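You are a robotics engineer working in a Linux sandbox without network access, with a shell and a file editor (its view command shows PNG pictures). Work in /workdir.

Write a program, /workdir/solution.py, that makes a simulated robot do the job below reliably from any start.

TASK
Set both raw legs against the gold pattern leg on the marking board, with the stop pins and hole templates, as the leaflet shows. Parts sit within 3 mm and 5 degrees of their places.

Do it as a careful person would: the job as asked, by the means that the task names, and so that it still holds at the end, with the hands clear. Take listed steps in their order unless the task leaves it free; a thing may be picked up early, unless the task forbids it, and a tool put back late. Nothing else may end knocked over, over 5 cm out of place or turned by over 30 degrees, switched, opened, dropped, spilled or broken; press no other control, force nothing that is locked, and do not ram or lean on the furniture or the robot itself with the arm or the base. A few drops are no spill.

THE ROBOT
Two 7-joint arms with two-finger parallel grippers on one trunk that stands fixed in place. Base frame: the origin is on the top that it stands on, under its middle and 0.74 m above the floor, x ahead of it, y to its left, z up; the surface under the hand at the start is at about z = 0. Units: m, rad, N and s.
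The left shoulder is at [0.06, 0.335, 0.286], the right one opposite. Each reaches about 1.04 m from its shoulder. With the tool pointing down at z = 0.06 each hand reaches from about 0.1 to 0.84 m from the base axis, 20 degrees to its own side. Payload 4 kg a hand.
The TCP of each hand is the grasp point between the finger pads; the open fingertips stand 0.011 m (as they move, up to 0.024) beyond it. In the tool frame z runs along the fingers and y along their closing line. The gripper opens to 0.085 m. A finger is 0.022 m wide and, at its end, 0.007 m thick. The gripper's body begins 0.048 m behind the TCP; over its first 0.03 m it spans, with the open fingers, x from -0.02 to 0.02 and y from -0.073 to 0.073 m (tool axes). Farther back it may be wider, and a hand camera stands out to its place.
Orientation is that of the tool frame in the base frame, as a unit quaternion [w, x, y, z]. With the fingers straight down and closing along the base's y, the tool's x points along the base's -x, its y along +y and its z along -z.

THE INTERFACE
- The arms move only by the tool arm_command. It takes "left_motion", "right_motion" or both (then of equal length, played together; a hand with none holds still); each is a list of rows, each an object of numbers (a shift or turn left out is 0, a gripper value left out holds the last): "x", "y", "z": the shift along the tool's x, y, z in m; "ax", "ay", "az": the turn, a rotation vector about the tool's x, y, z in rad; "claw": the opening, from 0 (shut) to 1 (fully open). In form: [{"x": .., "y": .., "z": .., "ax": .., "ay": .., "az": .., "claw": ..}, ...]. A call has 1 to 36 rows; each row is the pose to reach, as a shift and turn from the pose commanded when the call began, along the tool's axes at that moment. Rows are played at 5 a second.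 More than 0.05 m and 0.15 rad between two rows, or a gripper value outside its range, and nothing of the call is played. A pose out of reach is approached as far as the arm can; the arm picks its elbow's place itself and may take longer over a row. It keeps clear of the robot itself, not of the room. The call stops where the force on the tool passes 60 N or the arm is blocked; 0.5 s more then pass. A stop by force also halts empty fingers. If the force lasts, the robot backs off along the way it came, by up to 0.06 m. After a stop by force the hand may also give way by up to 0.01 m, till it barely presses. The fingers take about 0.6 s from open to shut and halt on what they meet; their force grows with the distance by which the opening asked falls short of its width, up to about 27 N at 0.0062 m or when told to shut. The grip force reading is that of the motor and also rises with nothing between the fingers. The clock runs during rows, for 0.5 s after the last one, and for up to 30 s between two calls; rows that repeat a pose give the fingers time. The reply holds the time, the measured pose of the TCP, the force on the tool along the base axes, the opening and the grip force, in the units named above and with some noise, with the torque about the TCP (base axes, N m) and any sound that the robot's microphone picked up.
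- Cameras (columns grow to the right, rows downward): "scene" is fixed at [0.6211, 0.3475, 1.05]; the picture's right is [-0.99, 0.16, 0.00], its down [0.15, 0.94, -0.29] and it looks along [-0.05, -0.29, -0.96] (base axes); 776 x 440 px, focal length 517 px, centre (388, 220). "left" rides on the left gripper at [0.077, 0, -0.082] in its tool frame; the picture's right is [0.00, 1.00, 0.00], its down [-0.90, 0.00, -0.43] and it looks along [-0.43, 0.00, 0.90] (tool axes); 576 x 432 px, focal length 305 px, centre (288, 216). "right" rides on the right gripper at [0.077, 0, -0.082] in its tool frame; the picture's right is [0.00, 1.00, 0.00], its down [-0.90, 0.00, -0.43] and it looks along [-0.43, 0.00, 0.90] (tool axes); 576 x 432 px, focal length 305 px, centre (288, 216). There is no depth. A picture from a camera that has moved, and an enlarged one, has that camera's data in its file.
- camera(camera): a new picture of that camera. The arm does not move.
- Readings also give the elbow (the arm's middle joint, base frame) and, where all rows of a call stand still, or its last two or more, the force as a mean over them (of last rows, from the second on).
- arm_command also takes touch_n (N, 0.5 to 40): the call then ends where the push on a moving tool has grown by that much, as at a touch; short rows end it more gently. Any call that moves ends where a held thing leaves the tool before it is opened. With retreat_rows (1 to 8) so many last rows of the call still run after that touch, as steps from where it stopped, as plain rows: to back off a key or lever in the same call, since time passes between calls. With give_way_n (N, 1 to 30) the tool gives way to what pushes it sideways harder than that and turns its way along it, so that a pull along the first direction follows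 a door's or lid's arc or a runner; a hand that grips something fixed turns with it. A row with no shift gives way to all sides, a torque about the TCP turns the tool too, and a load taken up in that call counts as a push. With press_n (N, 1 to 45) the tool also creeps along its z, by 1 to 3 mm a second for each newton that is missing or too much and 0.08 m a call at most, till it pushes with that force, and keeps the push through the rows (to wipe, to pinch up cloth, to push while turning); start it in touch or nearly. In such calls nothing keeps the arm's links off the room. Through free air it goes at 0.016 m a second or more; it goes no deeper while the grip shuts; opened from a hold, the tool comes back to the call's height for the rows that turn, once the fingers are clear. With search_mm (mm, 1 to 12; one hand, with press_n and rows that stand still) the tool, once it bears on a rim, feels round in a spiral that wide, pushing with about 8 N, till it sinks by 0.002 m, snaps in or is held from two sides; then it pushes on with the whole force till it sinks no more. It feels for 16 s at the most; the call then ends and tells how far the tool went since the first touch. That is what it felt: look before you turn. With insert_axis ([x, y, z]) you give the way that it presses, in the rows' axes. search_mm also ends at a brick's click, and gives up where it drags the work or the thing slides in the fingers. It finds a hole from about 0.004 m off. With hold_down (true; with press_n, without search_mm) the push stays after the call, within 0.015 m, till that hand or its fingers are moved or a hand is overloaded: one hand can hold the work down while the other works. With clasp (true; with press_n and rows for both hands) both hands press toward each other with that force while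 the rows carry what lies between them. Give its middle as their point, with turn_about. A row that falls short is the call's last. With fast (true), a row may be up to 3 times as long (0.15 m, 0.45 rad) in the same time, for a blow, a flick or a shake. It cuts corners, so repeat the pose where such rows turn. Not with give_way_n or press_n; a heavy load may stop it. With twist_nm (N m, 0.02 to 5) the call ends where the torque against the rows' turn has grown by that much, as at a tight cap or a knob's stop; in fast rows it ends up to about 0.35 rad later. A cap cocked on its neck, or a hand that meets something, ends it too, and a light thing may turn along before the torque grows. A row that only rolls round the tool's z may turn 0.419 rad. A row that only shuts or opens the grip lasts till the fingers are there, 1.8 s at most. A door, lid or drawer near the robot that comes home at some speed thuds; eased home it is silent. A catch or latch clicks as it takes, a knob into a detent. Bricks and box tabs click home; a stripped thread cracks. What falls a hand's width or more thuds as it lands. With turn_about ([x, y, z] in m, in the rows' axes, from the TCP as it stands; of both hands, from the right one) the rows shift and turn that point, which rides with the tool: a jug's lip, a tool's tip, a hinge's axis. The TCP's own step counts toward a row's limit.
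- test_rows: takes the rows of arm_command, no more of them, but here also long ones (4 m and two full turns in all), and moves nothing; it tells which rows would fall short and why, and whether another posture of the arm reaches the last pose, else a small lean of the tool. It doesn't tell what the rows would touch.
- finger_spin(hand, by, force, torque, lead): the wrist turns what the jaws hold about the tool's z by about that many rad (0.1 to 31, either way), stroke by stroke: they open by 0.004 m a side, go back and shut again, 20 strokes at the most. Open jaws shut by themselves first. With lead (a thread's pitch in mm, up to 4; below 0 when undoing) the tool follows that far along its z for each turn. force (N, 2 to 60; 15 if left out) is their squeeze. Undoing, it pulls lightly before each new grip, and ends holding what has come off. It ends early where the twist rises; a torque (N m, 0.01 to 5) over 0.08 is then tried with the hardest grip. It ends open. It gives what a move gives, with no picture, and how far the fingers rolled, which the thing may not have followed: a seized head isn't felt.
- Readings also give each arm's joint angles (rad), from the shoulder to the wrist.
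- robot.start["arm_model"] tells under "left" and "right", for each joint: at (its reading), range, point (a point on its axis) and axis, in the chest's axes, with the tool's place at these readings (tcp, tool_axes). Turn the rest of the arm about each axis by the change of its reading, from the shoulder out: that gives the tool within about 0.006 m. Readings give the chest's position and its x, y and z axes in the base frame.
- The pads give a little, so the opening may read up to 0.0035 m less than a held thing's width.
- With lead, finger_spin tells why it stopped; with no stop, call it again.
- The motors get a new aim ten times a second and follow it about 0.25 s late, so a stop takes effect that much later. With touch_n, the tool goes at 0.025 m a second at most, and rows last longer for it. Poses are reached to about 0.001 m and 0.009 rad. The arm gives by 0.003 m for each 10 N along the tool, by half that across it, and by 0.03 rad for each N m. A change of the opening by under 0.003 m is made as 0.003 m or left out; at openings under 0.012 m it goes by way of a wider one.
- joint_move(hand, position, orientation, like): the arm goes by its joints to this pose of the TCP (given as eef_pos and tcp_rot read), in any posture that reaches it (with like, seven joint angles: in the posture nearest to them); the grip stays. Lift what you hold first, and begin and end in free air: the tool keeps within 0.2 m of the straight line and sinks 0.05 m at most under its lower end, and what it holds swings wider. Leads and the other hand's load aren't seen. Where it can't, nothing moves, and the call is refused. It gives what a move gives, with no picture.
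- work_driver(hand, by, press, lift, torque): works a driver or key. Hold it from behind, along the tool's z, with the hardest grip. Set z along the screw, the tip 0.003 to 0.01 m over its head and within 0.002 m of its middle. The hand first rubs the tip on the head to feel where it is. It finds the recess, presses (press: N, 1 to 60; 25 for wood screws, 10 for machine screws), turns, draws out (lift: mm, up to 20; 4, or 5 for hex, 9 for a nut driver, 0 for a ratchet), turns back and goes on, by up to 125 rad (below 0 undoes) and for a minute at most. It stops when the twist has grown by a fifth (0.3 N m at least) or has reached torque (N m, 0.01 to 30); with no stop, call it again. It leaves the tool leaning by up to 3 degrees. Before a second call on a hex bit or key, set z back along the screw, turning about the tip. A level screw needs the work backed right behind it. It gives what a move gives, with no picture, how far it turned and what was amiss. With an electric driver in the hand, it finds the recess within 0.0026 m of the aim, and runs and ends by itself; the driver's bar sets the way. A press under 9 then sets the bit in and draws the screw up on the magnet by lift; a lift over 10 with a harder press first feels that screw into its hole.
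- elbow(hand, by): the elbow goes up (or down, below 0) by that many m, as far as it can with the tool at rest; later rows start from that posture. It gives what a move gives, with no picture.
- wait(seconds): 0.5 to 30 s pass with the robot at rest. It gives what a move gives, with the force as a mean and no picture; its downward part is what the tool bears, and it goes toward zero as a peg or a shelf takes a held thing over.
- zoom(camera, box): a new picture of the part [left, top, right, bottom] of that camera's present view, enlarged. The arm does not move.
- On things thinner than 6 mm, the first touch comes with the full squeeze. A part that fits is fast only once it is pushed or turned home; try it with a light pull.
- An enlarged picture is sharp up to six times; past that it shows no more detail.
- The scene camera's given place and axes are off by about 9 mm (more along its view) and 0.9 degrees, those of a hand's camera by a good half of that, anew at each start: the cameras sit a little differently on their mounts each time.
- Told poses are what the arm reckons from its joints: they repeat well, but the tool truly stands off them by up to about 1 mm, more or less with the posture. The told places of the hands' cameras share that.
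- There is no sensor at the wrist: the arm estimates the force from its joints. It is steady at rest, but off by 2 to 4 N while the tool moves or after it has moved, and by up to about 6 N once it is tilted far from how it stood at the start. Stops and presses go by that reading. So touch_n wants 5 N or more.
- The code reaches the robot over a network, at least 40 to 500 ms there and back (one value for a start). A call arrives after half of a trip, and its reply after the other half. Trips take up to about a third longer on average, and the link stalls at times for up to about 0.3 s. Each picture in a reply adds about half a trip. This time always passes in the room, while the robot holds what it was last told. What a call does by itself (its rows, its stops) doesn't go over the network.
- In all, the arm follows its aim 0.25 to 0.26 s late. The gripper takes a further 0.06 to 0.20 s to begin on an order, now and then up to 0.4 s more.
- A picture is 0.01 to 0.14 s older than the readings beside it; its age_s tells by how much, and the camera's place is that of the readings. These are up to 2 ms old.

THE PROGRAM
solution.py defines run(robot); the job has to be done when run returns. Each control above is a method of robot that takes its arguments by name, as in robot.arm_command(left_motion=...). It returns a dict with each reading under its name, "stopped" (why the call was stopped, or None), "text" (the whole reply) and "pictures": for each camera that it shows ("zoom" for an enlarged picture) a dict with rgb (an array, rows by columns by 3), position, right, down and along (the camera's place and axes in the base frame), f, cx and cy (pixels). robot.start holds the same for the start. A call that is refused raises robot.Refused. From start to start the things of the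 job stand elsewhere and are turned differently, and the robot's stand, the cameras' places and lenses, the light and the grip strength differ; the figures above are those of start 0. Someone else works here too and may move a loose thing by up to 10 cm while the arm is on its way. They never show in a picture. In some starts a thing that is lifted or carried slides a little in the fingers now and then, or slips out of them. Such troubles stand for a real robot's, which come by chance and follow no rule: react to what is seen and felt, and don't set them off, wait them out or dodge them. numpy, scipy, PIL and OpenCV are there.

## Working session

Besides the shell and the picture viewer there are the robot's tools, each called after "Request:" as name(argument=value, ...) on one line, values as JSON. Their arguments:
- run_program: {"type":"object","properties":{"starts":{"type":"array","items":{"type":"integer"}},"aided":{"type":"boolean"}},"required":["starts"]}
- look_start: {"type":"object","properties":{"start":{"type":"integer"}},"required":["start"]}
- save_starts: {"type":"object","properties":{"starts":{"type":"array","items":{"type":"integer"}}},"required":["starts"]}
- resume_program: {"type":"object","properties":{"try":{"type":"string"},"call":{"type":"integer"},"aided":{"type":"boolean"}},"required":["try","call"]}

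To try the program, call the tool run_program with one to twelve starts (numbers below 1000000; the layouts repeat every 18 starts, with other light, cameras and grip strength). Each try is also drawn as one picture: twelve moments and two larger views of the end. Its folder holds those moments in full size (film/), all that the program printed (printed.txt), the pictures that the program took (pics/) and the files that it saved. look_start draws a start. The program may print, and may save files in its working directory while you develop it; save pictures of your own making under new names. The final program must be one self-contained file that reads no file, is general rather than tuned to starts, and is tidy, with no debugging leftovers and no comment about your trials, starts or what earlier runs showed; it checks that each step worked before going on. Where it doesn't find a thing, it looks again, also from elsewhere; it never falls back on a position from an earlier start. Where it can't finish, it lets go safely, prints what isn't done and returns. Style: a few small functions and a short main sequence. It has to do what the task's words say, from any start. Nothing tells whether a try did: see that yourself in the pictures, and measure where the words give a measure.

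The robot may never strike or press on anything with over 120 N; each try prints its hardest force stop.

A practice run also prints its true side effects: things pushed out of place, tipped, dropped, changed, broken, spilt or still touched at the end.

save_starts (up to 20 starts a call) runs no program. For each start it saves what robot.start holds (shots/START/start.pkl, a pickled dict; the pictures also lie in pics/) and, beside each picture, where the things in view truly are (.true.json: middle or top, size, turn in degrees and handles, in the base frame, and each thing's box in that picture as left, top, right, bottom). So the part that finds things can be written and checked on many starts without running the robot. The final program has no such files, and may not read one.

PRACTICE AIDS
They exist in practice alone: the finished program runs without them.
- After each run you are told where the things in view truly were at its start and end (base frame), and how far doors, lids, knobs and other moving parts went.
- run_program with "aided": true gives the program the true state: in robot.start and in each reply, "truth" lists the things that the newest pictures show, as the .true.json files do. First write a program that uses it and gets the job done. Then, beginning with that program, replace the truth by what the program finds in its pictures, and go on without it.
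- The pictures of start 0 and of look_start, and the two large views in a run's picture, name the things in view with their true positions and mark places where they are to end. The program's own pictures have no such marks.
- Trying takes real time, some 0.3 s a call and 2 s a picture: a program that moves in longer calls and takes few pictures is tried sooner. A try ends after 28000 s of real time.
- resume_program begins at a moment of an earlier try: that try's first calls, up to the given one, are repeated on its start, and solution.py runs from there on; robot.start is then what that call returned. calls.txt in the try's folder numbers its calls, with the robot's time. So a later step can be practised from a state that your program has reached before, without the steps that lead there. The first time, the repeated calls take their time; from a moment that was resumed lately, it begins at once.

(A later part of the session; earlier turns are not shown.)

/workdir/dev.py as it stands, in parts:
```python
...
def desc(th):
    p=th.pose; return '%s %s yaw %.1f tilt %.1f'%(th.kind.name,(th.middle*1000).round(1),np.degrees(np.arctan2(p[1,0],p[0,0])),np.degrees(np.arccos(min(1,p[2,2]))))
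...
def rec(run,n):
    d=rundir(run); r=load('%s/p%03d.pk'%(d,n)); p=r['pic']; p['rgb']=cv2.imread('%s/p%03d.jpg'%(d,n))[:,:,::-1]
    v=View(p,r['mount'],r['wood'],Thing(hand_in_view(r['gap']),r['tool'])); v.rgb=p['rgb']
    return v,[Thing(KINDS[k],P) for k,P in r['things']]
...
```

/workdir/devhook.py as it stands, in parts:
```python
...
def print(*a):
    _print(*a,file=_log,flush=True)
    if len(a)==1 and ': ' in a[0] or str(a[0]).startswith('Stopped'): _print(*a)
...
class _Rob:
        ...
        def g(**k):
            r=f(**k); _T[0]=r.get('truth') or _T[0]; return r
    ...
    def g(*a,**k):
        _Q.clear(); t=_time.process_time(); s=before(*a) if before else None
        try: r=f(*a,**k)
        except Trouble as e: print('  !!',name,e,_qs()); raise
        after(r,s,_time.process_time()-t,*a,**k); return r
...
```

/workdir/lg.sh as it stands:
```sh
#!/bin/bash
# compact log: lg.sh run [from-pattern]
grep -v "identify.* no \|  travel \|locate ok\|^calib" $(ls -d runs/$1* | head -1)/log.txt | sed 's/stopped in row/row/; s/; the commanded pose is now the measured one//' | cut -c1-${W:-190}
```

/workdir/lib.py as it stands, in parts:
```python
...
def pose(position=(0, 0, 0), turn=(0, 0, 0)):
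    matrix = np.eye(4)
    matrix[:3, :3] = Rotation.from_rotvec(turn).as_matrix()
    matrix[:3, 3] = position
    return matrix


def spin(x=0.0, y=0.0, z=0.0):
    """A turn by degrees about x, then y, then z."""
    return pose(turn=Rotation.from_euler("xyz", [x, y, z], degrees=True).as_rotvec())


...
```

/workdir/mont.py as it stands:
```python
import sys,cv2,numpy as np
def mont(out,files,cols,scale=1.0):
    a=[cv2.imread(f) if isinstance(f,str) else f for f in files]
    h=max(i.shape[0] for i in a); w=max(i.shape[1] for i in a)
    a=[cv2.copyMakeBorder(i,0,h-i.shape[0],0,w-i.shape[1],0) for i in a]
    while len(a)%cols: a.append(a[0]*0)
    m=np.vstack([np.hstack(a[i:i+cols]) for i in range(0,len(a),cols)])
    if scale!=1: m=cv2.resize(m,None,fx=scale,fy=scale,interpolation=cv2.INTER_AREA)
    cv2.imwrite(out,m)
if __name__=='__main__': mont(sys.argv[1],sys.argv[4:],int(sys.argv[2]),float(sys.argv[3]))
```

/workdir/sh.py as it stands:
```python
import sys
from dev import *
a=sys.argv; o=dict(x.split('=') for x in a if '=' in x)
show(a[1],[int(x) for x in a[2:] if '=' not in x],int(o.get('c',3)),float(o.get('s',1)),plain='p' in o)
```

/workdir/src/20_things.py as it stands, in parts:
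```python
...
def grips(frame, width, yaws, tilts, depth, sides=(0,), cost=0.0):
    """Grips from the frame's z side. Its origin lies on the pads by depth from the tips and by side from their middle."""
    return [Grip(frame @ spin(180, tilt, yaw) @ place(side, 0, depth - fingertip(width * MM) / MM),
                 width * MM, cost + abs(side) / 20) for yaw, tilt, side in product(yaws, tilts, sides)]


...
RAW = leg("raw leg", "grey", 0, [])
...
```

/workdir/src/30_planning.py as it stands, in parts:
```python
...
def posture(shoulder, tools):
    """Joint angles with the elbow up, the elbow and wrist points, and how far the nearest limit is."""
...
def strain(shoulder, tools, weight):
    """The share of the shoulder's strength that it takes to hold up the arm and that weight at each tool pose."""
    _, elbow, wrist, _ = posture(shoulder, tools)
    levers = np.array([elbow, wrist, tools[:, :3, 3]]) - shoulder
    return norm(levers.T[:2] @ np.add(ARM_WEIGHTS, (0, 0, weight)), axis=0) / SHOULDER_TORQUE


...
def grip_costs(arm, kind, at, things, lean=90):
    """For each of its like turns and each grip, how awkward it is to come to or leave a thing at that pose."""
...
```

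```bash
cd /workdir && ./lg.sh 026_start23 | grep -n -B14 -A45 "does not sit" | head -120
```

```text
51-Trying again: the arm did not get there
52-      #227 [690.1 203.5 162.5] F [-1.2, -0.3, 16.2] gap 24.4 
53-      SHORT #228 [0.021 0.039] j [0.586, 0.918, -0.072, 1.267, 1.103, 0.66, -1.597] model [-0.62  0.88  0.    1.29  1.06  0.61 -1.6 ] time: 411.9 left_eef_pos: [0.7532, 0.0223, 0.1416] left_
54-  !! travel the raw leg slipped out of the fingers 
55-      #229 [754.1  21.9 140.8] F [-1.2, 0.5, -1.4] gap 25.5 
56-SEAT gold pattern leg YES [0.1 0.2 3.5] mm [ 0.  -0.1  0.1] deg p79:0.84 p80:0.86
57-SEAT left raw leg YES [ 0.7  0.7 -1.7] mm [ 0.2 -0.1  0.1] deg p79:0.77 p81:0.83
58-    identify raw leg [796.  -1.  15.] p82/83 OK raw leg [803.8 -10.   88.9] yaw -79.5 tilt 0.0[TRUE err [-0.  1. -0.] y-80 t0] [0.88 0.88 0.88 0.87]
59-CHOOSE far raw leg detour to raw leg [ 271.1 -104.8   88.9] yaw -78.0 tilt 0.0 left raw leg [803.2  -9.2  88.9] yaw -79.2 tilt 0.0 cost 23.3 tilt 30/30 w16 cpu 0.9
60-      #249 [647.6  -2.1 320.4] F [-1.2, 0.8, 1.1] gap 25.5 
61-      #256 [737.9  19.  178.9] F [-1.9, 0.2, -1.3] gap 25.5 
62-      #259 [755.6  22.5 150.1] F [-3.4, 1.7, 1.1] gap 25.5 
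63-      #260 [755.4  21.6 150.1] F [-1.7, -0.9, 1.3] gap 16.0 
64-    lifted [755.4  22.5 181.6] drag 0 F [-1.9, 1.3, -7.8]
65:  !! sight_in the raw leg does not sit in the fingers as it should p90:0.14
66:  !! put the raw leg does not sit in the fingers as it should p90:0.14
67:Trying again: the raw leg does not sit in the fingers as it should
68-      #268 [222.  -74.7 172.8] F [0.4, 0.4, -9.9] gap 16.0 
69-      #272 [754.7  21.  162. ] F [-1.2, 0.7, -1.7] gap 16.0 STOP row 10 (left hand): the force on the tool changed by as much as was asked; the commanded pose now lies on the row's line, as 
70-      #273 [754.7  21.  162. ] F [-1.2, 1.6, -0.1] gap 25.5 
71-SEAT gold pattern leg YES [0.1 0.1 3.5] mm [ 0.  -0.1  0.1] deg p91:0.84 p92:0.87
72-SEAT left raw leg YES [ 0.7  0.7 -1.8] mm [ 0.2 -0.1  0.2] deg p91:0.78 p93:0.79
73-    identify raw leg [800.   5.  15.] p94/96 OK raw leg [803.6  -9.5  88.9] yaw -79.8 tilt 0.0[TRUE err [-0.  1. -0.] y-80 t0] [0.63 0.63 0.63 0.63]
74-CHOOSE far raw leg detour to raw leg [675.  179.8  88.9] yaw -107.6 tilt 0.0 left raw leg [802.3 -11.3  88.9] yaw -79.9 tilt 0.0 cost 25.0 tilt 30/30 w16 cpu 1.2
75-      #308 [ 60.4 580.2 435.6] F [1.0, 1.0, 2.2] gap 25.5 
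76-      #320 [737.1  18.4 179.1] F [0.1, 0.6, 1.6] gap 25.5 
77-      #323 [754.4  20.7 149.5] F [-0.9, -1.2, 0.4] gap 25.5 
78-      #324 [754.3  20.9 149.7] F [-1.8, -0.4, 1.1] gap 16.0 
79-    lifted [754.5  21.8 181.7] drag 0 F [-2.6, 0.5, -6.4]
80-    sight load [-2.8  1.8 -2.1] mm [0.8 1.4 0.5] deg board [0. 0. 0.] mm [ 0.  0. -0.] deg to go [  2.4  -0.7 -20.5] mm [-0.4 -1.2 -0.6] deg p103:0.89 [TRUE err [-1.  1. -1.] y-107 t1]
81-      #331 [645.6 231.8 158.1] F [-0.8, -0.6, -6.8] gap 16.0 
82-    sight load [-0.3  0.5 -0. ] mm [0.2 0.3 0.2] deg board [0. 0. 0.] mm [ 0.  0. -0.] deg to go [ 1.2 -1.1 -7.6] mm [-0.3 -0.3  0.4] deg p105:0.87 [TRUE err [ 0.  0. -0.] y-108 t0]
83-      #334 [646.  230.4 153.5] F [-1.8, -1.2, -7.2] gap 16.0 
84-      #335 [645.3 231.9 153.4] F [-1.5, -1.0, -7.9] gap 16.0 
85-      #336 [646.7 231.2 149.8] F [0.5, -1.1, -0.7] gap 16.0 
86-      #337 [645.5 231.8 149.8] F [-1.2, 0.4, -0.7] gap 25.5 
87-SEAT gold pattern leg YES [-0.   0.2  3.1] mm [ 0.  -0.1  0.1] deg p106:0.84 p107:0.86
88-SEAT left raw leg YES [ 0.6  0.7 -1.7] mm [ 0.2 -0.1  0.1] deg p106:0.77 p108:0.83
89-    identify raw leg [673. 186.  15.] p109/111 OK raw leg [675.2 179.8  88.9] yaw -107.8 tilt 0.0[TRUE err [-1.  1. -0.] y-108 t0] [0.85 0.85 0.85 0.84]
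90-CHOOSE far raw leg direct left raw leg [675.2 179.8  88.9] yaw -107.8 tilt 0.0 cost 6.5 tilt 0/0 w16 cpu 0.3
91-      #356 [572.1 142.9 320.6] F [-0.5, -0.1, 1.0] gap 25.5 
92-      #361 [655.  228.5 205.1] F [-1.8, 0.1, 2.2] gap 25.5 
93-      #364 [655.2 228.4 170.7] F [-0.3, 1.0, 0.8] gap 25.5 
94-      #365 [655.2 228.2 170.9] F [-0.7, 0.2, 1.0] gap 16.0 
95-    lifted [655.  228.9 201.9] drag 0 F [0.5, 0.4, -6.4]
96-    sight load [ 1.2  3.6 -2.2] mm [ 1.3 -0.6  0.4] deg board [1.7 1.  0.8] mm [-0.  -0.3  0.5] deg to go [  7.5   4.9 -28.5] mm [-1.2  0.3 -0.1] deg p118:0.91 [TRUE err [-0.  1. -1.] y-180 
97-      #371 [497.2 -65.6 205.8] F [1.0, 1.2, -7.0] gap 16.0 
98-    sight load [ 0.3 -0.2  0.6] mm [ 0.1 -0.  -0.2] deg board [1.8 0.9 0.7] mm [-0.1 -0.2  0.5] deg to go [  2.9   2.1 -17.2] mm [-0.8 -0.   0.4] deg p120:0.90 [TRUE err [ 0.  1. -0.] y180 t
99-      #374 [495.4 -64.1 201.1] F [1.9, 2.0, -7.0] gap 16.0 
100-      #375 [499.  -62.1 199.7] F [1.1, 0.5, -6.9] gap 16.0 
101-      #376 [499.9 -61.5 187.1] F [0.2, -0.8, -0.2] gap 16.0 
102-      #377 [499.9 -61.4 187.1] F [-0.6, -0.5, 1.2] gap 25.5 
103-SEAT far raw leg YES [-0.3 -0.3 -1.6] mm [0.  0.2 0.3] deg p121:0.88 p122:0.91
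104-CHOOSE left stop pin direct right stop pin [467.  156.3  28. ] yaw -164.5 tilt 0.0 cost 3.3 tilt 0/0 w16 cpu 0.4
105-      #391 [ 310.2 -329.6  435.7] F [-0.5, 0.9, -0.3] gap 26.0 
106-      #399 [466.4 156.3  96.5] F [0.2, 0.2, 1.3] gap 26.0 
107-      #402 [466.5 155.8  78.8] F [-0.2, 0.2, 0.2] gap 26.0 
108-      #403 [466.  155.7  61.4] F [-1.0, -0.7, 0.3] gap 26.0 
109-      #404 [465.9 155.7  61.3] F [-1.1, -0.6, 0.2] gap 15.7 
110-    lifted [466.1 155.7  93.8] drag 0 F [-0.4, -0.5, -1.5]
111-    sight load [ 0.1  0.2 -0.2] mm [ 0.1 -0.7 -0. ] deg board [0.4 0.3 0.5] mm [-0.3  0.   0.1] deg to go [  1.3   7.7 -35.2] mm [-0.4  0.6 -0.1] deg p129:0.64 [TRUE err [-2.  0. -0.] y-105 
112-      #410 [585.3 -60.1  85.8] F [0.1, -0.5, 0.1] gap 15.7 
```

```bash
cd /workdir && cat dev.py | head -60; python3 sh.py 026_start18 71 72 c=2 && cp v/a.png v/b.png; python3 sh.py 026_start23 89 90 c=2; python3 -c "
import cv2,numpy as np
a=cv2.imread('v/b.png');b=cv2.imread('v/a.png');cv2.imwrite('v/a.png',np.vstack([a,b]))"
```

```text
from lib import *
import lib,pickle,glob,time,json
from mont import mont
np.set_printoptions(precision=3,suppress=True,linewidth=170)
def rundir(run): return sorted(glob.glob('runs/%s*'%run),key=len)[0]
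def load(f): return pickle.load(open(f,'rb'))
def draw(view,rgb,things,others=(),col=(0,255,0),scale=1):
    im=np.ascontiguousarray(rgb[:,:,::-1]); im=cv2.resize(im,None,fx=scale,fy=scale,interpolation=cv2.INTER_CUBIC)
    for th in things:
        b=view.outline(th,list(others)); s=th.kind.shape
        if not len(b): continue
        e=(view.pixels(apply(th.pose,s.at[b]+0.6*s.half[b]*[[[-1]],[[1]]]))+.5)*scale-.5
        for p,q in zip(*e): cv2.line(im,tuple((p*16).astype(int)),tuple((q*16).astype(int)),col,1,cv2.LINE_AA,4)
    return im
def txt(im,t): cv2.putText(im,t,(4,16),0,0.55,(0,0,0),3); cv2.putText(im,t,(4,16),0,0.55,(0,255,255),1); return im
def desc(th):
    p=th.pose; return '%s %s yaw %.1f tilt %.1f'%(th.kind.name,(th.middle*1000).round(1),np.degrees(np.arctan2(p[1,0],p[0,0])),np.degrees(np.arccos(min(1,p[2,2]))))
KINDS={k.name:k for k in (GOLD,RAW,PIN,TEMPLATE,BLOCK,LEAFLET,BOARD,WALL,STAND)}
def rec(run,n):
    d=rundir(run); r=load('%s/p%03d.pk'%(d,n)); p=r['pic']; p['rgb']=cv2.imread('%s/p%03d.jpg'%(d,n))[:,:,::-1]
    v=View(p,r['mount'],r['wood'],Thing(hand_in_view(r['gap']),r['tool'])); v.rgb=p['rgb']
    return v,[Thing(KINDS[k],P) for k,P in r['things']]
def show(run,ns,cols=3,scale=1,out='v/a.png',plain=False):
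    d=rundir(run); F=load(d+'/fits.pk'); ims=[]
    for n in ns:
        v,th=rec(run,n); fs=[f for f in F if f[0]==n]
        best={}
        for f in fs:
            key=(f[1],)+tuple((f[2][:2,3]/0.08).round())
            if key not in best or f[3]>best[key][3]: best[key]=f
        T=[Thing(KINDS[f[1]],f[2]) for f in best.values()]
        oth=[t for t in th if all(t.kind is not x.kind or norm(t.middle-x.middle)>0.02 for x in T)]
        ims.append(txt(draw(v,v.rgb,[] if plain else T,oth,scale=scale),'p%d '%n+' '.join('%.2f'%f[3] for f in best.values())))
    mont(out,ims,cols)
```

View /workdir/v/a.png

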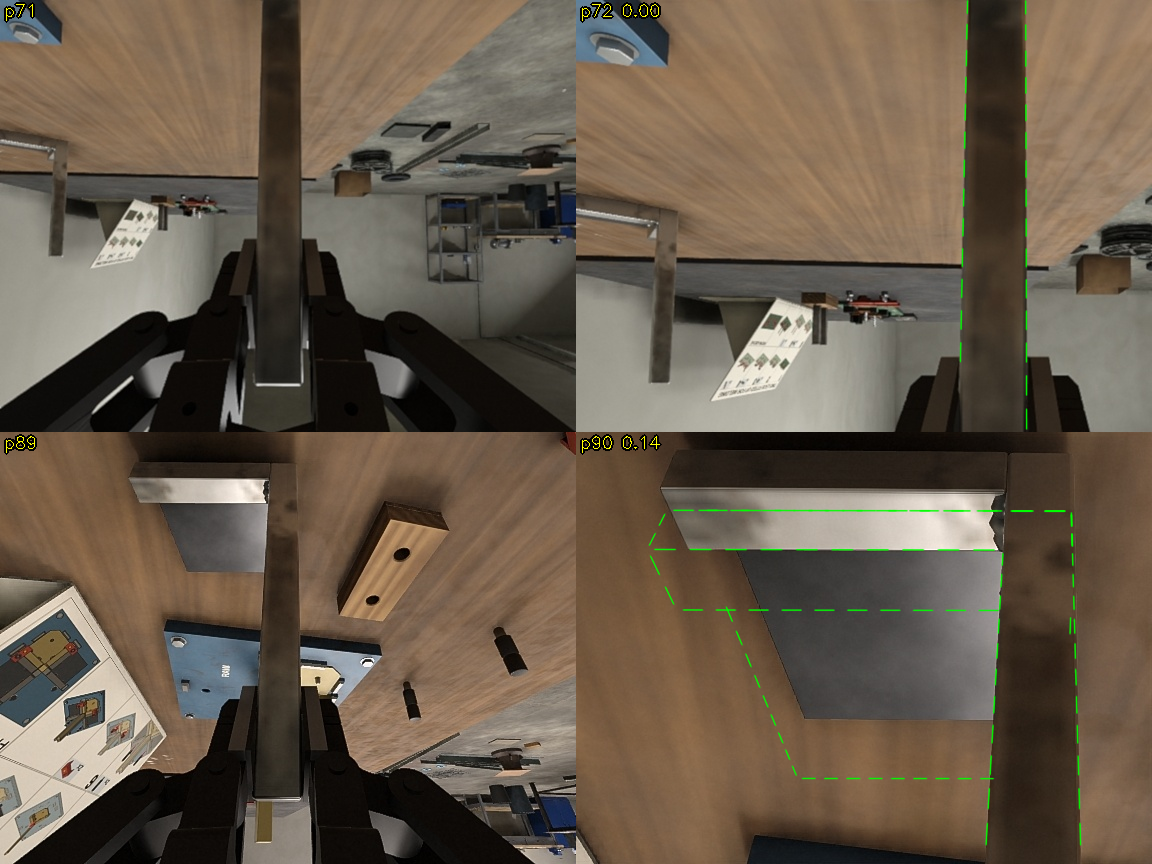

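```bash
cd /workdir && W=330 ./lg.sh 026_start23 | sed -n 36,56p; grep -n "travel" runs/026_start23*/log.txt | sed -n 14,22p
```

```text
      #200 [525.2 -36.2 202. ] F [-0.8, 2.6, -8.2] gap 16.0 
      #201 [522.4 -39.3 202.7] F [0.1, 3.1, -8.6] gap 16.0 
      #202 [521.7 -39.5 189.1] F [-2.3, -0.7, -0.6] gap 16.0 
      #203 [521.7 -39.4 189. ] F [-1.8, 0.9, 0.5] gap 25.5 
SEAT left raw leg YES [ 0.4  0.6 -0.6] mm [ 0.2 -0.3 -0.1] deg p72:0.84 p73:0.88
CHOOSE far raw leg detour to raw leg [756.4 189.1  88.9] yaw -68.0 tilt 0.0 left raw leg [ 886.6 -169.9   88.9] yaw -131.6 tilt 0.0 cost 41.2 tilt 45/45 w16 cpu 0.8
      #211 [ 703.6 -107.2  321. ] F [-0.9, -0.9, -0.3] gap 25.5 
      #216 [852.  -84.7 153.4] F [-0.8, 0.6, -0.4] gap 25.5 
      #219 [ 869.8 -101.4  128.2] F [0.6, -1.1, 0.9] gap 25.5 
      #220 [ 869.6 -101.6  128.5] F [-0.5, -1.3, 1.7] gap 16.0 
      SHORT #221 [0.007 0.013] j [0.319, 1.08, -0.232, 0.956, -0.15, 0.386, 0.496] model [-0.41  1.05  0.    0.98 -0.59  0.42  0.78] time: 390.1 left_eef_pos: [0.8173, -0.0739, 0.13] left_tcp_rot: [0.134, 0.865, -0.33, 0.353] left_force: [-0.3, -0.1, -6.0] left_mean force: [-0.2, -0.3, -5.98] left_moment: [0.09, 0.2, -0.21] left
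    lifted [781.2 -53.9 165.9] drag 100 F [-1.1, 1.0, -7.6]
      SHORT #225 [0.013 0.04 ] j [0.948, 0.789, 0.799, 1.784, 0.246, 0.148, -1.121] model [-0.46  0.69  0.    1.75  1.39  0.56 -2.03] time: 404.0 left_eef_pos: [0.69, 0.204, 0.1635] left_tcp_rot: [-0.059, 0.901, 0.18, 0.389] left_force: [-1.9, 0.6, 21.0] left_mean force: [-1.72, 0.69, 20.38] left_moment: [-0.76, -0.67, -0.13] le
  !! travel the arm did not get there 
  !! put the arm did not get there 
Trying again: the arm did not get there
      #227 [690.1 203.5 162.5] F [-1.2, -0.3, 16.2] gap 24.4 
      SHORT #228 [0.021 0.039] j [0.586, 0.918, -0.072, 1.267, 1.103, 0.66, -1.597] model [-0.62  0.88  0.    1.29  1.06  0.61 -1.6 ] time: 411.9 left_eef_pos: [0.7532, 0.0223, 0.1416] left_tcp_rot: [-0.033, 0.921, 0.079, 0.379] left_force: [-1.6, 1.4, -6.3] left_mean force: [-2.04, 1.44, -4.1] left_moment: [-0.14, -0.45, 0.09] 
  !! travel the raw leg slipped out of the fingers 
      #229 [754.1  21.9 140.8] F [-1.2, 0.5, -1.4] gap 25.5 
SEAT gold pattern leg YES [0.1 0.2 3.5] mm [ 0.  -0.1  0.1] deg p79:0.84 p80:0.86
48:  travel left [504. -45.  92.] tilt 0 elbow 57 j [ 0.5  0.9 -0.3  1.3  0.3  1.   1.6] t 202.5 call 109 cpu 0.1
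50:  travel left [ 59. 580. 436.] tilt 0 elbow 2 j [-1.6 -0.1 -0.   1.6 -0.   1.7  0. ] t 223.6 call 120 cpu 0.3
51:  travel right [506. -45.  90.] tilt 0 elbow 45 j [ 0.4  0.8 -0.2  1.5  0.2  0.9  1.7] t 236.5 call 126 cpu 0.1
52:  travel right [504. -44.  91.] tilt 0 elbow 41 j [ 0.7  0.7  0.3  1.5 -0.2  0.9 -1.4] t 251.2 call 134 cpu 0.1
54:  travel right [307. -59. 321.] tilt 30 elbow 26 j [ 1.6  0.2  0.4  1.7  0.4  1.4 -2. ] t 258.7 call 139 cpu 0.0
58:  travel right [ 310. -331.  436.] tilt 0 elbow 6 j [ 0.  -0.1  0.   1.6  0.   1.7  0. ] t 268.2 call 143 cpu 0.1
60:  travel left [ 227. -139.  230.] tilt 0 elbow 34 j [ 1.1  0.5 -0.2  1.4  0.1  1.2  0.6] t 287.8 call 153 cpu 0.3
68:  travel left [493. -39. 217.] tilt 0 elbow 30 j [ 0.8  0.7  0.3  1.2 -0.2  1.3 -0.6] t 306.1 call 164 cpu 0.1
77:  travel left [613.  -5. 320.] tilt 30 elbow 44 j [ 0.9  0.5  0.4  1.3  0.1  1.  -0.7] t 326.0 call 179 cpu 0.0
```

```bash
cd /workdir && grep -n -B6 -A4 "no free way" runs/026_start2*/log.txt | grep -v start23 | cut -c1-250 | head -70
```

```text
runs/026_start2/log.txt-110-      #230 [ 290.1 -170.5  183. ] F [0.7, 0.0, 3.1] gap 25.6 
runs/026_start2/log.txt-111-SEAT left raw leg YES [-0.4  0.1 -0.3] mm [ 0.   0.2 -0. ] deg p73:0.79 p74:0.74
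runs/026_start2/log.txt-112-  travel left [294. 151. 321.] tilt 30 elbow 15 j [-0.2  0.1 -0.4  1.9 -0.5  1.4  2.1] t 414.7 call 237 cpu 0.1
runs/026_start2/log.txt-113-CHOOSE far raw leg direct right raw leg [250.5 247.9  88.9] yaw 74.2 tilt 0.0 cost 6.9 tilt 15/15 w16 cpu 0.4
runs/026_start2/log.txt-114-  travel left [ 60. 580. 436.] tilt 0 elbow 3 j [-1.6 -0.2 -0.   1.6 -0.   1.7  0. ] t 429.4 call 244 cpu 0.3
runs/026_start2/log.txt-115-      #245 [  59.9 -580.   435.8] F [-0.3, 0.4, -0.4] gap 25.6 
runs/026_start2/log.txt:116:  !! travel there is no free way 
runs/026_start2/log.txt:117:Trying again: there is no free way
runs/026_start2/log.txt-118-  travel right [206. 100. 320.] tilt 30 elbow 10 j [ 1.6  0.3 -0.1  1.6  0.6  1.3 -1.8] t 446.6 call 252 cpu 0.4
runs/026_start2/log.txt-119-    locate ok raw leg [251.4 248.8  88.9] yaw 73.5 tilt 0.0 [ 0.9  1.  -0. ] mm [ 0.   0.  -0.6] deg p76:0.45 [FALSE err [-14.   2.  -0.] y74 t0]
runs/026_start2/log.txt-120-CHOOSE far raw leg direct left raw leg [251.4 248.8  88.9] yaw 73.5 tilt 0.0 cost 7.9 tilt 0/0 w16 cpu 0.4
runs/026_start2/log.txt-121-  travel right [  60. -579.  436.] tilt 0 elbow 3 j [-1.6 -0.1 -0.   1.6 -0.   1.7  0. ] t 463.9 call 261 cpu 0.4
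--
runs/026_start2/log.txt-159-    locate ok pin block [ 229.7 -432.1   11. ] yaw -89.7 tilt 0.0 [-0.4 -0.6  0. ] mm [-0.  -0.   0.4] deg p95:0.79 [TRUE err [-0. -2. -0.] y-90 t0]
runs/026_start2/log.txt-160-    locate ok hole template [  69.6 -444.5   11. ] yaw 16.7 tilt 0.0 [-0.2 -0.8 -0. ] mm [-0.   0.  -0.2] deg p95:0.74 [TRUE err [-0. -1. -0.] y17 t0]
runs/026_start2/log.txt-161-    locate ok stop pin [ 179.5 -428.    28. ] yaw -166.9 tilt 0.0 [ 0.2 -0.3 -0. ] mm [-0.   0.   0.1] deg p95:0.76 [TRUE err [-1. -2. -0.] y-127 t0]
runs/026_start2/log.txt-162-CHOOSE left stop pin direct left stop pin [ 179.5 -428.    28. ] yaw -166.9 tilt 0.0 cost 4.6 tilt 15/15 w16 cpu 1.0
runs/026_start2/log.txt-163-  travel right [  60. -579.  436.] tilt 0 elbow 3 j [-1.6 -0.1 -0.   1.6 -0.   1.7  0. ] t 626.7 call 345 cpu 0.2
runs/026_start2/log.txt-164-      #346 [ 60.1 579.6 435.1] F [0.8, -0.3, 1.9] gap 25.6 
runs/026_start2/log.txt:165:  !! travel there is no free way 
runs/026_start2/log.txt:166:Trying again: there is no free way
runs/026_start2/log.txt-167-  travel left [ 60. 580. 435.] tilt 0 elbow 3 j [-1.6 -0.1 -0.   1.6 -0.   1.7  0. ] t 628.9 call 347 cpu 0.0
runs/026_start2/log.txt-168-  travel right [ 207. -292.  321.] tilt 30 elbow 1 j [ 0.9 -0.2 -0.1  2.1  0.3  1.6 -2.4] t 642.3 call 352 cpu 0.2
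runs/026_start2/log.txt-169-    locate ok hole template [ 415.8 -518.7   11. ] yaw 36.2 tilt 0.0 [ 0.2  0.1 -0. ] mm [-0.   0.   0.4] deg p96:0.88 [TRUE err [-0. -2. -0.] y36 t0]
runs/026_start2/log.txt-170-    locate ok stop pin [ 369.2 -532.3   28. ] yaw 15.3 tilt 0.0 [ 0.1  0.2 -0. ] mm [-0.   0.   1.2] deg p96:0.81 [TRUE err [ 0. -2.  0.] y33 t0]
```

```bash
cd /workdir && ls runs/026_start23* runs/026_start23/film | head -40; sed -n 1,5p runs/026_start23/calls.txt; awk '$1>=219 && $1<=230' runs/026_start23/calls.txt | cut -c1-200; python3 - <<'E'
from dev import *
v,th=rec('026_start23',78)
for t in th: print(desc(t))
v,th=rec('026_start23',82)
print()
for t in th: print(desc(t))
E
```

```text
runs/026_start23:
calls.txt
film
film.png
fits.pk
log.txt
p001.jpg
p001.pk
p002.jpg
p002.pk
p003.jpg
p003.pk
p004.jpg
p004.pk
p005.jpg
p005.pk
p006.jpg
p006.pk
p007.jpg
p007.pk
p008.jpg
p008.pk
p009.jpg
p009.pk
p010.jpg
p010.pk
p011.jpg
p011.pk
p012.jpg
p012.pk
p013.jpg
p013.pk
p014.jpg
p014.pk
p015.jpg
p015.pk
p016.jpg
p016.pk
p017.jpg
p017.pk
1 2.3 s joint_move
2 12.2 s joint_move
3 15.0 s joint_move
4 24.9 s joint_move
5 28.0 s joint_move
219 384.7 s arm_command
220 386.6 s arm_command
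221 390.1 s arm_command
222 394.2 s arm_command
223 397.9 s arm_command
224 400.3 s elbow
225 404.0 s arm_command
226 407.2 s elbow
227 408.6 s arm_command
228 411.9 s arm_command
229 414.2 s arm_command
230 416.1 s arm_command
robot's stand [-60.   0. 500.] yaw 0.0 tilt 0.0
marking board [503.2 -45.4  13. ] yaw -90.1 tilt 0.0
wall [ 495.2 -708.8  750. ] yaw -90.3 tilt 0.0
leaflet [ 561.  -318.8  132.5] yaw -85.1 tilt 0.0
pin block [268.9  19.7  11. ] yaw 179.9 tilt 0.0
hole template [144.7  71.9  11. ] yaw 147.4 tilt 0.0
hole template [116.7 -45.   11. ] yaw -75.3 tilt 0.0
stop pin [466.2 155.5  28. ] yaw -164.6 tilt 0.0
stop pin [328.2 188.   28. ] yaw 2.0 tilt 0.0
gold pattern leg [458.8  -0.9 104.9] yaw 89.9 tilt 0.0
raw leg [554.8  -1.  104.9] yaw -0.1 tilt 0.0

robot's stand [-60.   0. 500.] yaw 0.0 tilt 0.0
marking board [503.2 -45.4  13. ] yaw -90.1 tilt 0.0
wall [ 495.2 -708.8  750. ] yaw -90.3 tilt 0.0
leaflet [ 561.  -318.8  132.5] yaw -85.1 tilt 0.0
pin block [268.9  19.7  11. ] yaw 179.9 tilt 0.0
hole template [144.7  71.9  11. ] yaw 147.4 tilt 0.0
hole template [116.7 -45.   11. ] yaw -75.3 tilt 0.0
stop pin [466.2 155.5  28. ] yaw -164.6 tilt 0.0
stop pin [328.2 188.   28. ] yaw 2.0 tilt 0.0
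gold pattern leg [458.8  -0.9 104.9] yaw 89.9 tilt 0.0
raw leg [554.8  -1.  104.9] yaw -0.1 tilt 0.0
```

View /workdir/runs/026_start23/film.png

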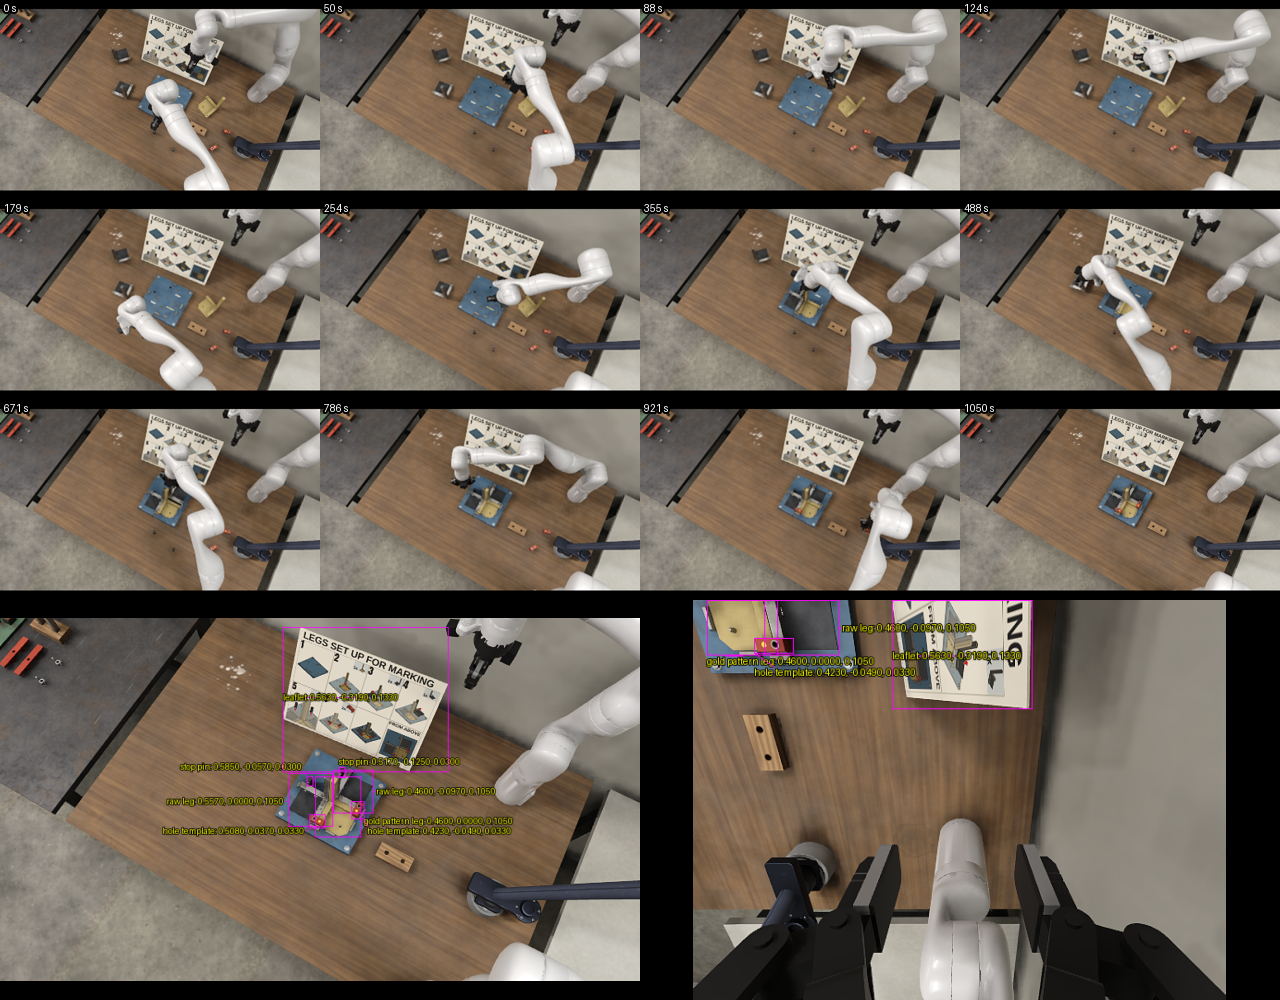

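```bash
cd /workdir && cat tplan.py; cat ed.py; cat > t9.py <<'E'
from dev import *
v,th=rec('026_start23',78)
class A:
    def __init__(s,y): s.shoulder=np.array([0.06,y,0.286]); s.tried=[]
arms=[A(0.335),A(-0.335)]
at=pose((0.8866,-0.1699,0))@spin(z=-131.6)
for a in arms:
    c=grip_costs(a,RAW,at,th)[0]+[g.cost for g in RAW.grips]
    for i in np.argsort(c)[:8]:
        T=at@RAW.grips[i].pose
        print(i,round(c[i],1),(T[:3,3]*1000).round(),round(np.degrees(np.arccos(-T[2,2]))),strain(a.shoulder,T[None],8).round(2),strain(a.shoulder,T[None],0).round(2),posture(a.shoulder,T[None])[0].round(2),RAW.grips[i].cost)
    print()
E
OMP_NUM_THREADS=1 python3 t9.py
```

```text
import time,sys
from lib import *
import lib,lay
KINDS={k.name:k for k in (GOLD,RAW,PIN,TEMPLATE,BLOCK,LEAFLET)}
def from_truth(t):
    k=KINDS[t['name']]; c=np.array(t['centre'])
    if k is LEAFLET: return Thing(k,pose(np.r_[c[:2],0])@spin(z=t['yaw']+90))
    R=spin(z=t['yaw'])@spin(y=t['tilt']); 
    h={GOLD:.089,RAW:.089,PIN:.028,TEMPLATE:.011,BLOCK:.011}[k]
    return Thing(k,pose(c)@R@pose((0,0,-h)))
class A:
    def __init__(s,n,y): s.tried=[]; s.side=n; s.shoulder=np.array([.06,y,.286])
import pickle,cv2
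BD={6:(.2924,-.1478),9:(.35,.011),11:(.283,-.24),15:(.344,-.243),0:(.556,.005),5:(.508,-.043)}
def board_of(s):
    if s in BD: return pose(np.r_[BD[s],0])@spin(z=-90 if s in(0,5) else 0)
    st=pickle.load(open(f'shots/{s}/start.pkl','rb')); p=st['pictures']['scene']
    im=np.log(p['rgb'].astype('f4')+8); a=im[...,0]-im[...,2]
    m=(cv2.GaussianBlur(a,(0,0),1)<-0.25).astype('u1'); n,l,stt,c=cv2.connectedComponentsWithStats(m); k=1+stt[1:,4].argmax()
    v,u=np.nonzero(l==k); d=np.outer((u-p['cx'])/p['f'],p['right'])+np.outer((v-p['cy'])/p['f'],p['down'])+p['along']
    X=p['position']+d*((0.016-p['position'][2])/d[:,2:]); lo,hi=np.percentile(X,[0.3,99.7],axis=0)
    return pose(np.r_[(lo+hi)[:2]/2,0])@spin(z=-90 if s in(0,5) else 0)
def bench_of(s):
    b=Bench.__new__(Bench); b.arms=[A('left',.33),A('right',-.33)]
    b.wanted={LEAFLET: 1, GOLD: 1, RAW: 2, BLOCK: 1, TEMPLATE: 2, PIN: 2}; b.seated={}; b.setbacks=0
    b.board=Thing(BOARD,board_of(s))
    b.things=[b.board,Thing(WALL,b.board.pose@pose((0.44 if s in (0,5) else 0.42,0,0))),Thing(STAND,np.eye(4))]+[from_truth(t) for t in lay.things(s)]
    return b
tl=lambda T:round(np.degrees(np.arccos(min(1,-T[2,2]))))
def do(b,st,say=print,limit=5):
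    for k in range(limit):
        t=time.time()
        try: m=choose(b,st)
        except Trouble: say('   %-20s NONE t %.0f'%(st.name,time.time()-t)); return 0
        t=time.time()-t
        ld=Thing(st.kind,inv(m.grip.pose)); s,e=np.array([raised(m.thing.pose,LIFT),over(b,m.step,m.goal,HOVER,12)])@m.grip.pose
        lo=lift_off(m.arm.shoulder,m.tool,m.grip.width,b.besides(m.thing),ld); s=raised(lo,LIFT); drag=difference(lo,m.tool)[0]
        way,c=find_way(m.arm.shoulder,s,e,m.grip.width,b.besides(m.thing),ld)
        say('   %-20s %s %-5s cost %.1f tilt %d/%d w%d'%(st.name,'direct' if m.step else 'detour',m.arm.side,m.cost,tl(m.thing.pose@m.grip.pose),tl(m.goal@m.grip.pose),m.grip.width*1000),'way',None if way is None else (len(way),int(1000*apply(way,ld.skin)[...,2].min(1).max()),int(c)),'t %.1f'%t,'DRAG %d'%(drag*1000) if drag else '')
        m.thing.pose=m.goal
        if m.step: b.seated[st]=m.thing; return k+1
    return 0
if __name__=='__main__':
  for s in map(int,sys.argv[1:]) if sys.argv[1:] else range(18):
    b=bench_of(s); print('== layout',s,b.board.pose[:2,3].round(3),flush=True)
    for st in STEPS:
        if any(p.kind is st.kind for p in b.loose()): do(b,st)
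import glob
def sub(a,b,n=1):
    hits=[f for f in sorted(glob.glob('/workdir/src/*.py')) if a in open(f).read()]
    assert len(hits)==1,(hits,a)
    s=open(hits[0]).read(); assert s.count(a)==n,(s.count(a),a); open(hits[0],'w').write(s.replace(a,b))
def cut(a,z,b):
    """replace from a up to (not including) z"""
    hits=[f for f in sorted(glob.glob('/workdir/src/*.py')) if a in open(f).read()]
    assert len(hits)==1,(hits,a)
    s=open(hits[0]).read(); assert s.count(a)==1; i=s.index(a); j=s.index(z,i+1) if z else len(s); open(hits[0],'w').write(s[:i]+b+s[j:])
48 13.0 [ 880. -110.  148.] 60 [1.12] [0.9] [[-0.41  1.2   0.    0.83 -1.25  0.29  1.4 ]] 0.0
65 13.0 [ 880. -110.  148.] 60 [1.12] [0.9] [[-0.41  1.2   0.    0.83 -1.25  0.29 -1.74]] 0.0
159 17.1 [ 869. -101.  128.] 45 [1.13] [0.92] [[-0.42  1.26  0.    0.52 -0.37  0.63  0.52]] 3.0
119 17.2 [ 869. -101.  103.] 45 [1.14] [0.92] [[-0.42  1.29  0.    0.54 -0.39  0.59  0.55]] 3.0
162 17.3 [ 869. -101.  128.] 45 [1.13] [0.92] [[-0.42  1.26  0.    0.52 -0.37  0.63 -2.62]] 3.0
122 17.3 [ 869. -101.  103.] 45 [1.14] [0.92] [[-0.42  1.29  0.    0.54 -0.39  0.59 -2.59]] 3.0
82 17.4 [ 869. -101.   78.] 45 [1.14] [0.92] [[-0.42  1.32  0.    0.55 -0.42  0.55 -2.56]] 3.0
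79 18.6 [ 869. -101.   78.] 45 [1.14] [0.92] [[-0.42  1.32  0.    0.55 -0.42  0.55  0.58]] 3.0

54 9.0 [ 881. -116.  149.] 45 [1.06] [0.86] [[ 0.08  1.12  0.    0.77  0.77  0.78 -1.19]] 0.0
39 9.0 [ 881. -116.  149.] 45 [1.06] [0.86] [[0.08 1.12 0.   0.77 0.77 0.78 1.95]] 0.0
161 10.6 [ 871. -127.  128.] 45 [1.05] [0.85] [[ 0.07  1.12  0.    0.86  0.83  0.74 -1.29]] 3.0
156 10.7 [ 871. -127.  128.] 45 [1.05] [0.85] [[0.07 1.12 0.   0.86 0.83 0.74 1.85]] 3.0
121 10.8 [ 871. -127.  103.] 45 [1.05] [0.86] [[ 0.07  1.15  0.    0.87  0.87  0.71 -1.34]] 3.0
81 12.4 [ 871. -127.   78.] 45 [1.05] [0.86] [[ 0.07  1.18  0.    0.88  0.91  0.68 -1.39]] 3.0
73 13.6 [ 873. -125.   86.] 30 [1.1] [0.9] [[ 0.13  1.3   0.    0.41  0.39  1.05 -0.84]] 3.0
68 13.6 [ 873. -125.   86.] 30 [1.1] [0.9] [[0.13 1.3  0.   0.41 0.39 1.05 2.3 ]] 3.0
```

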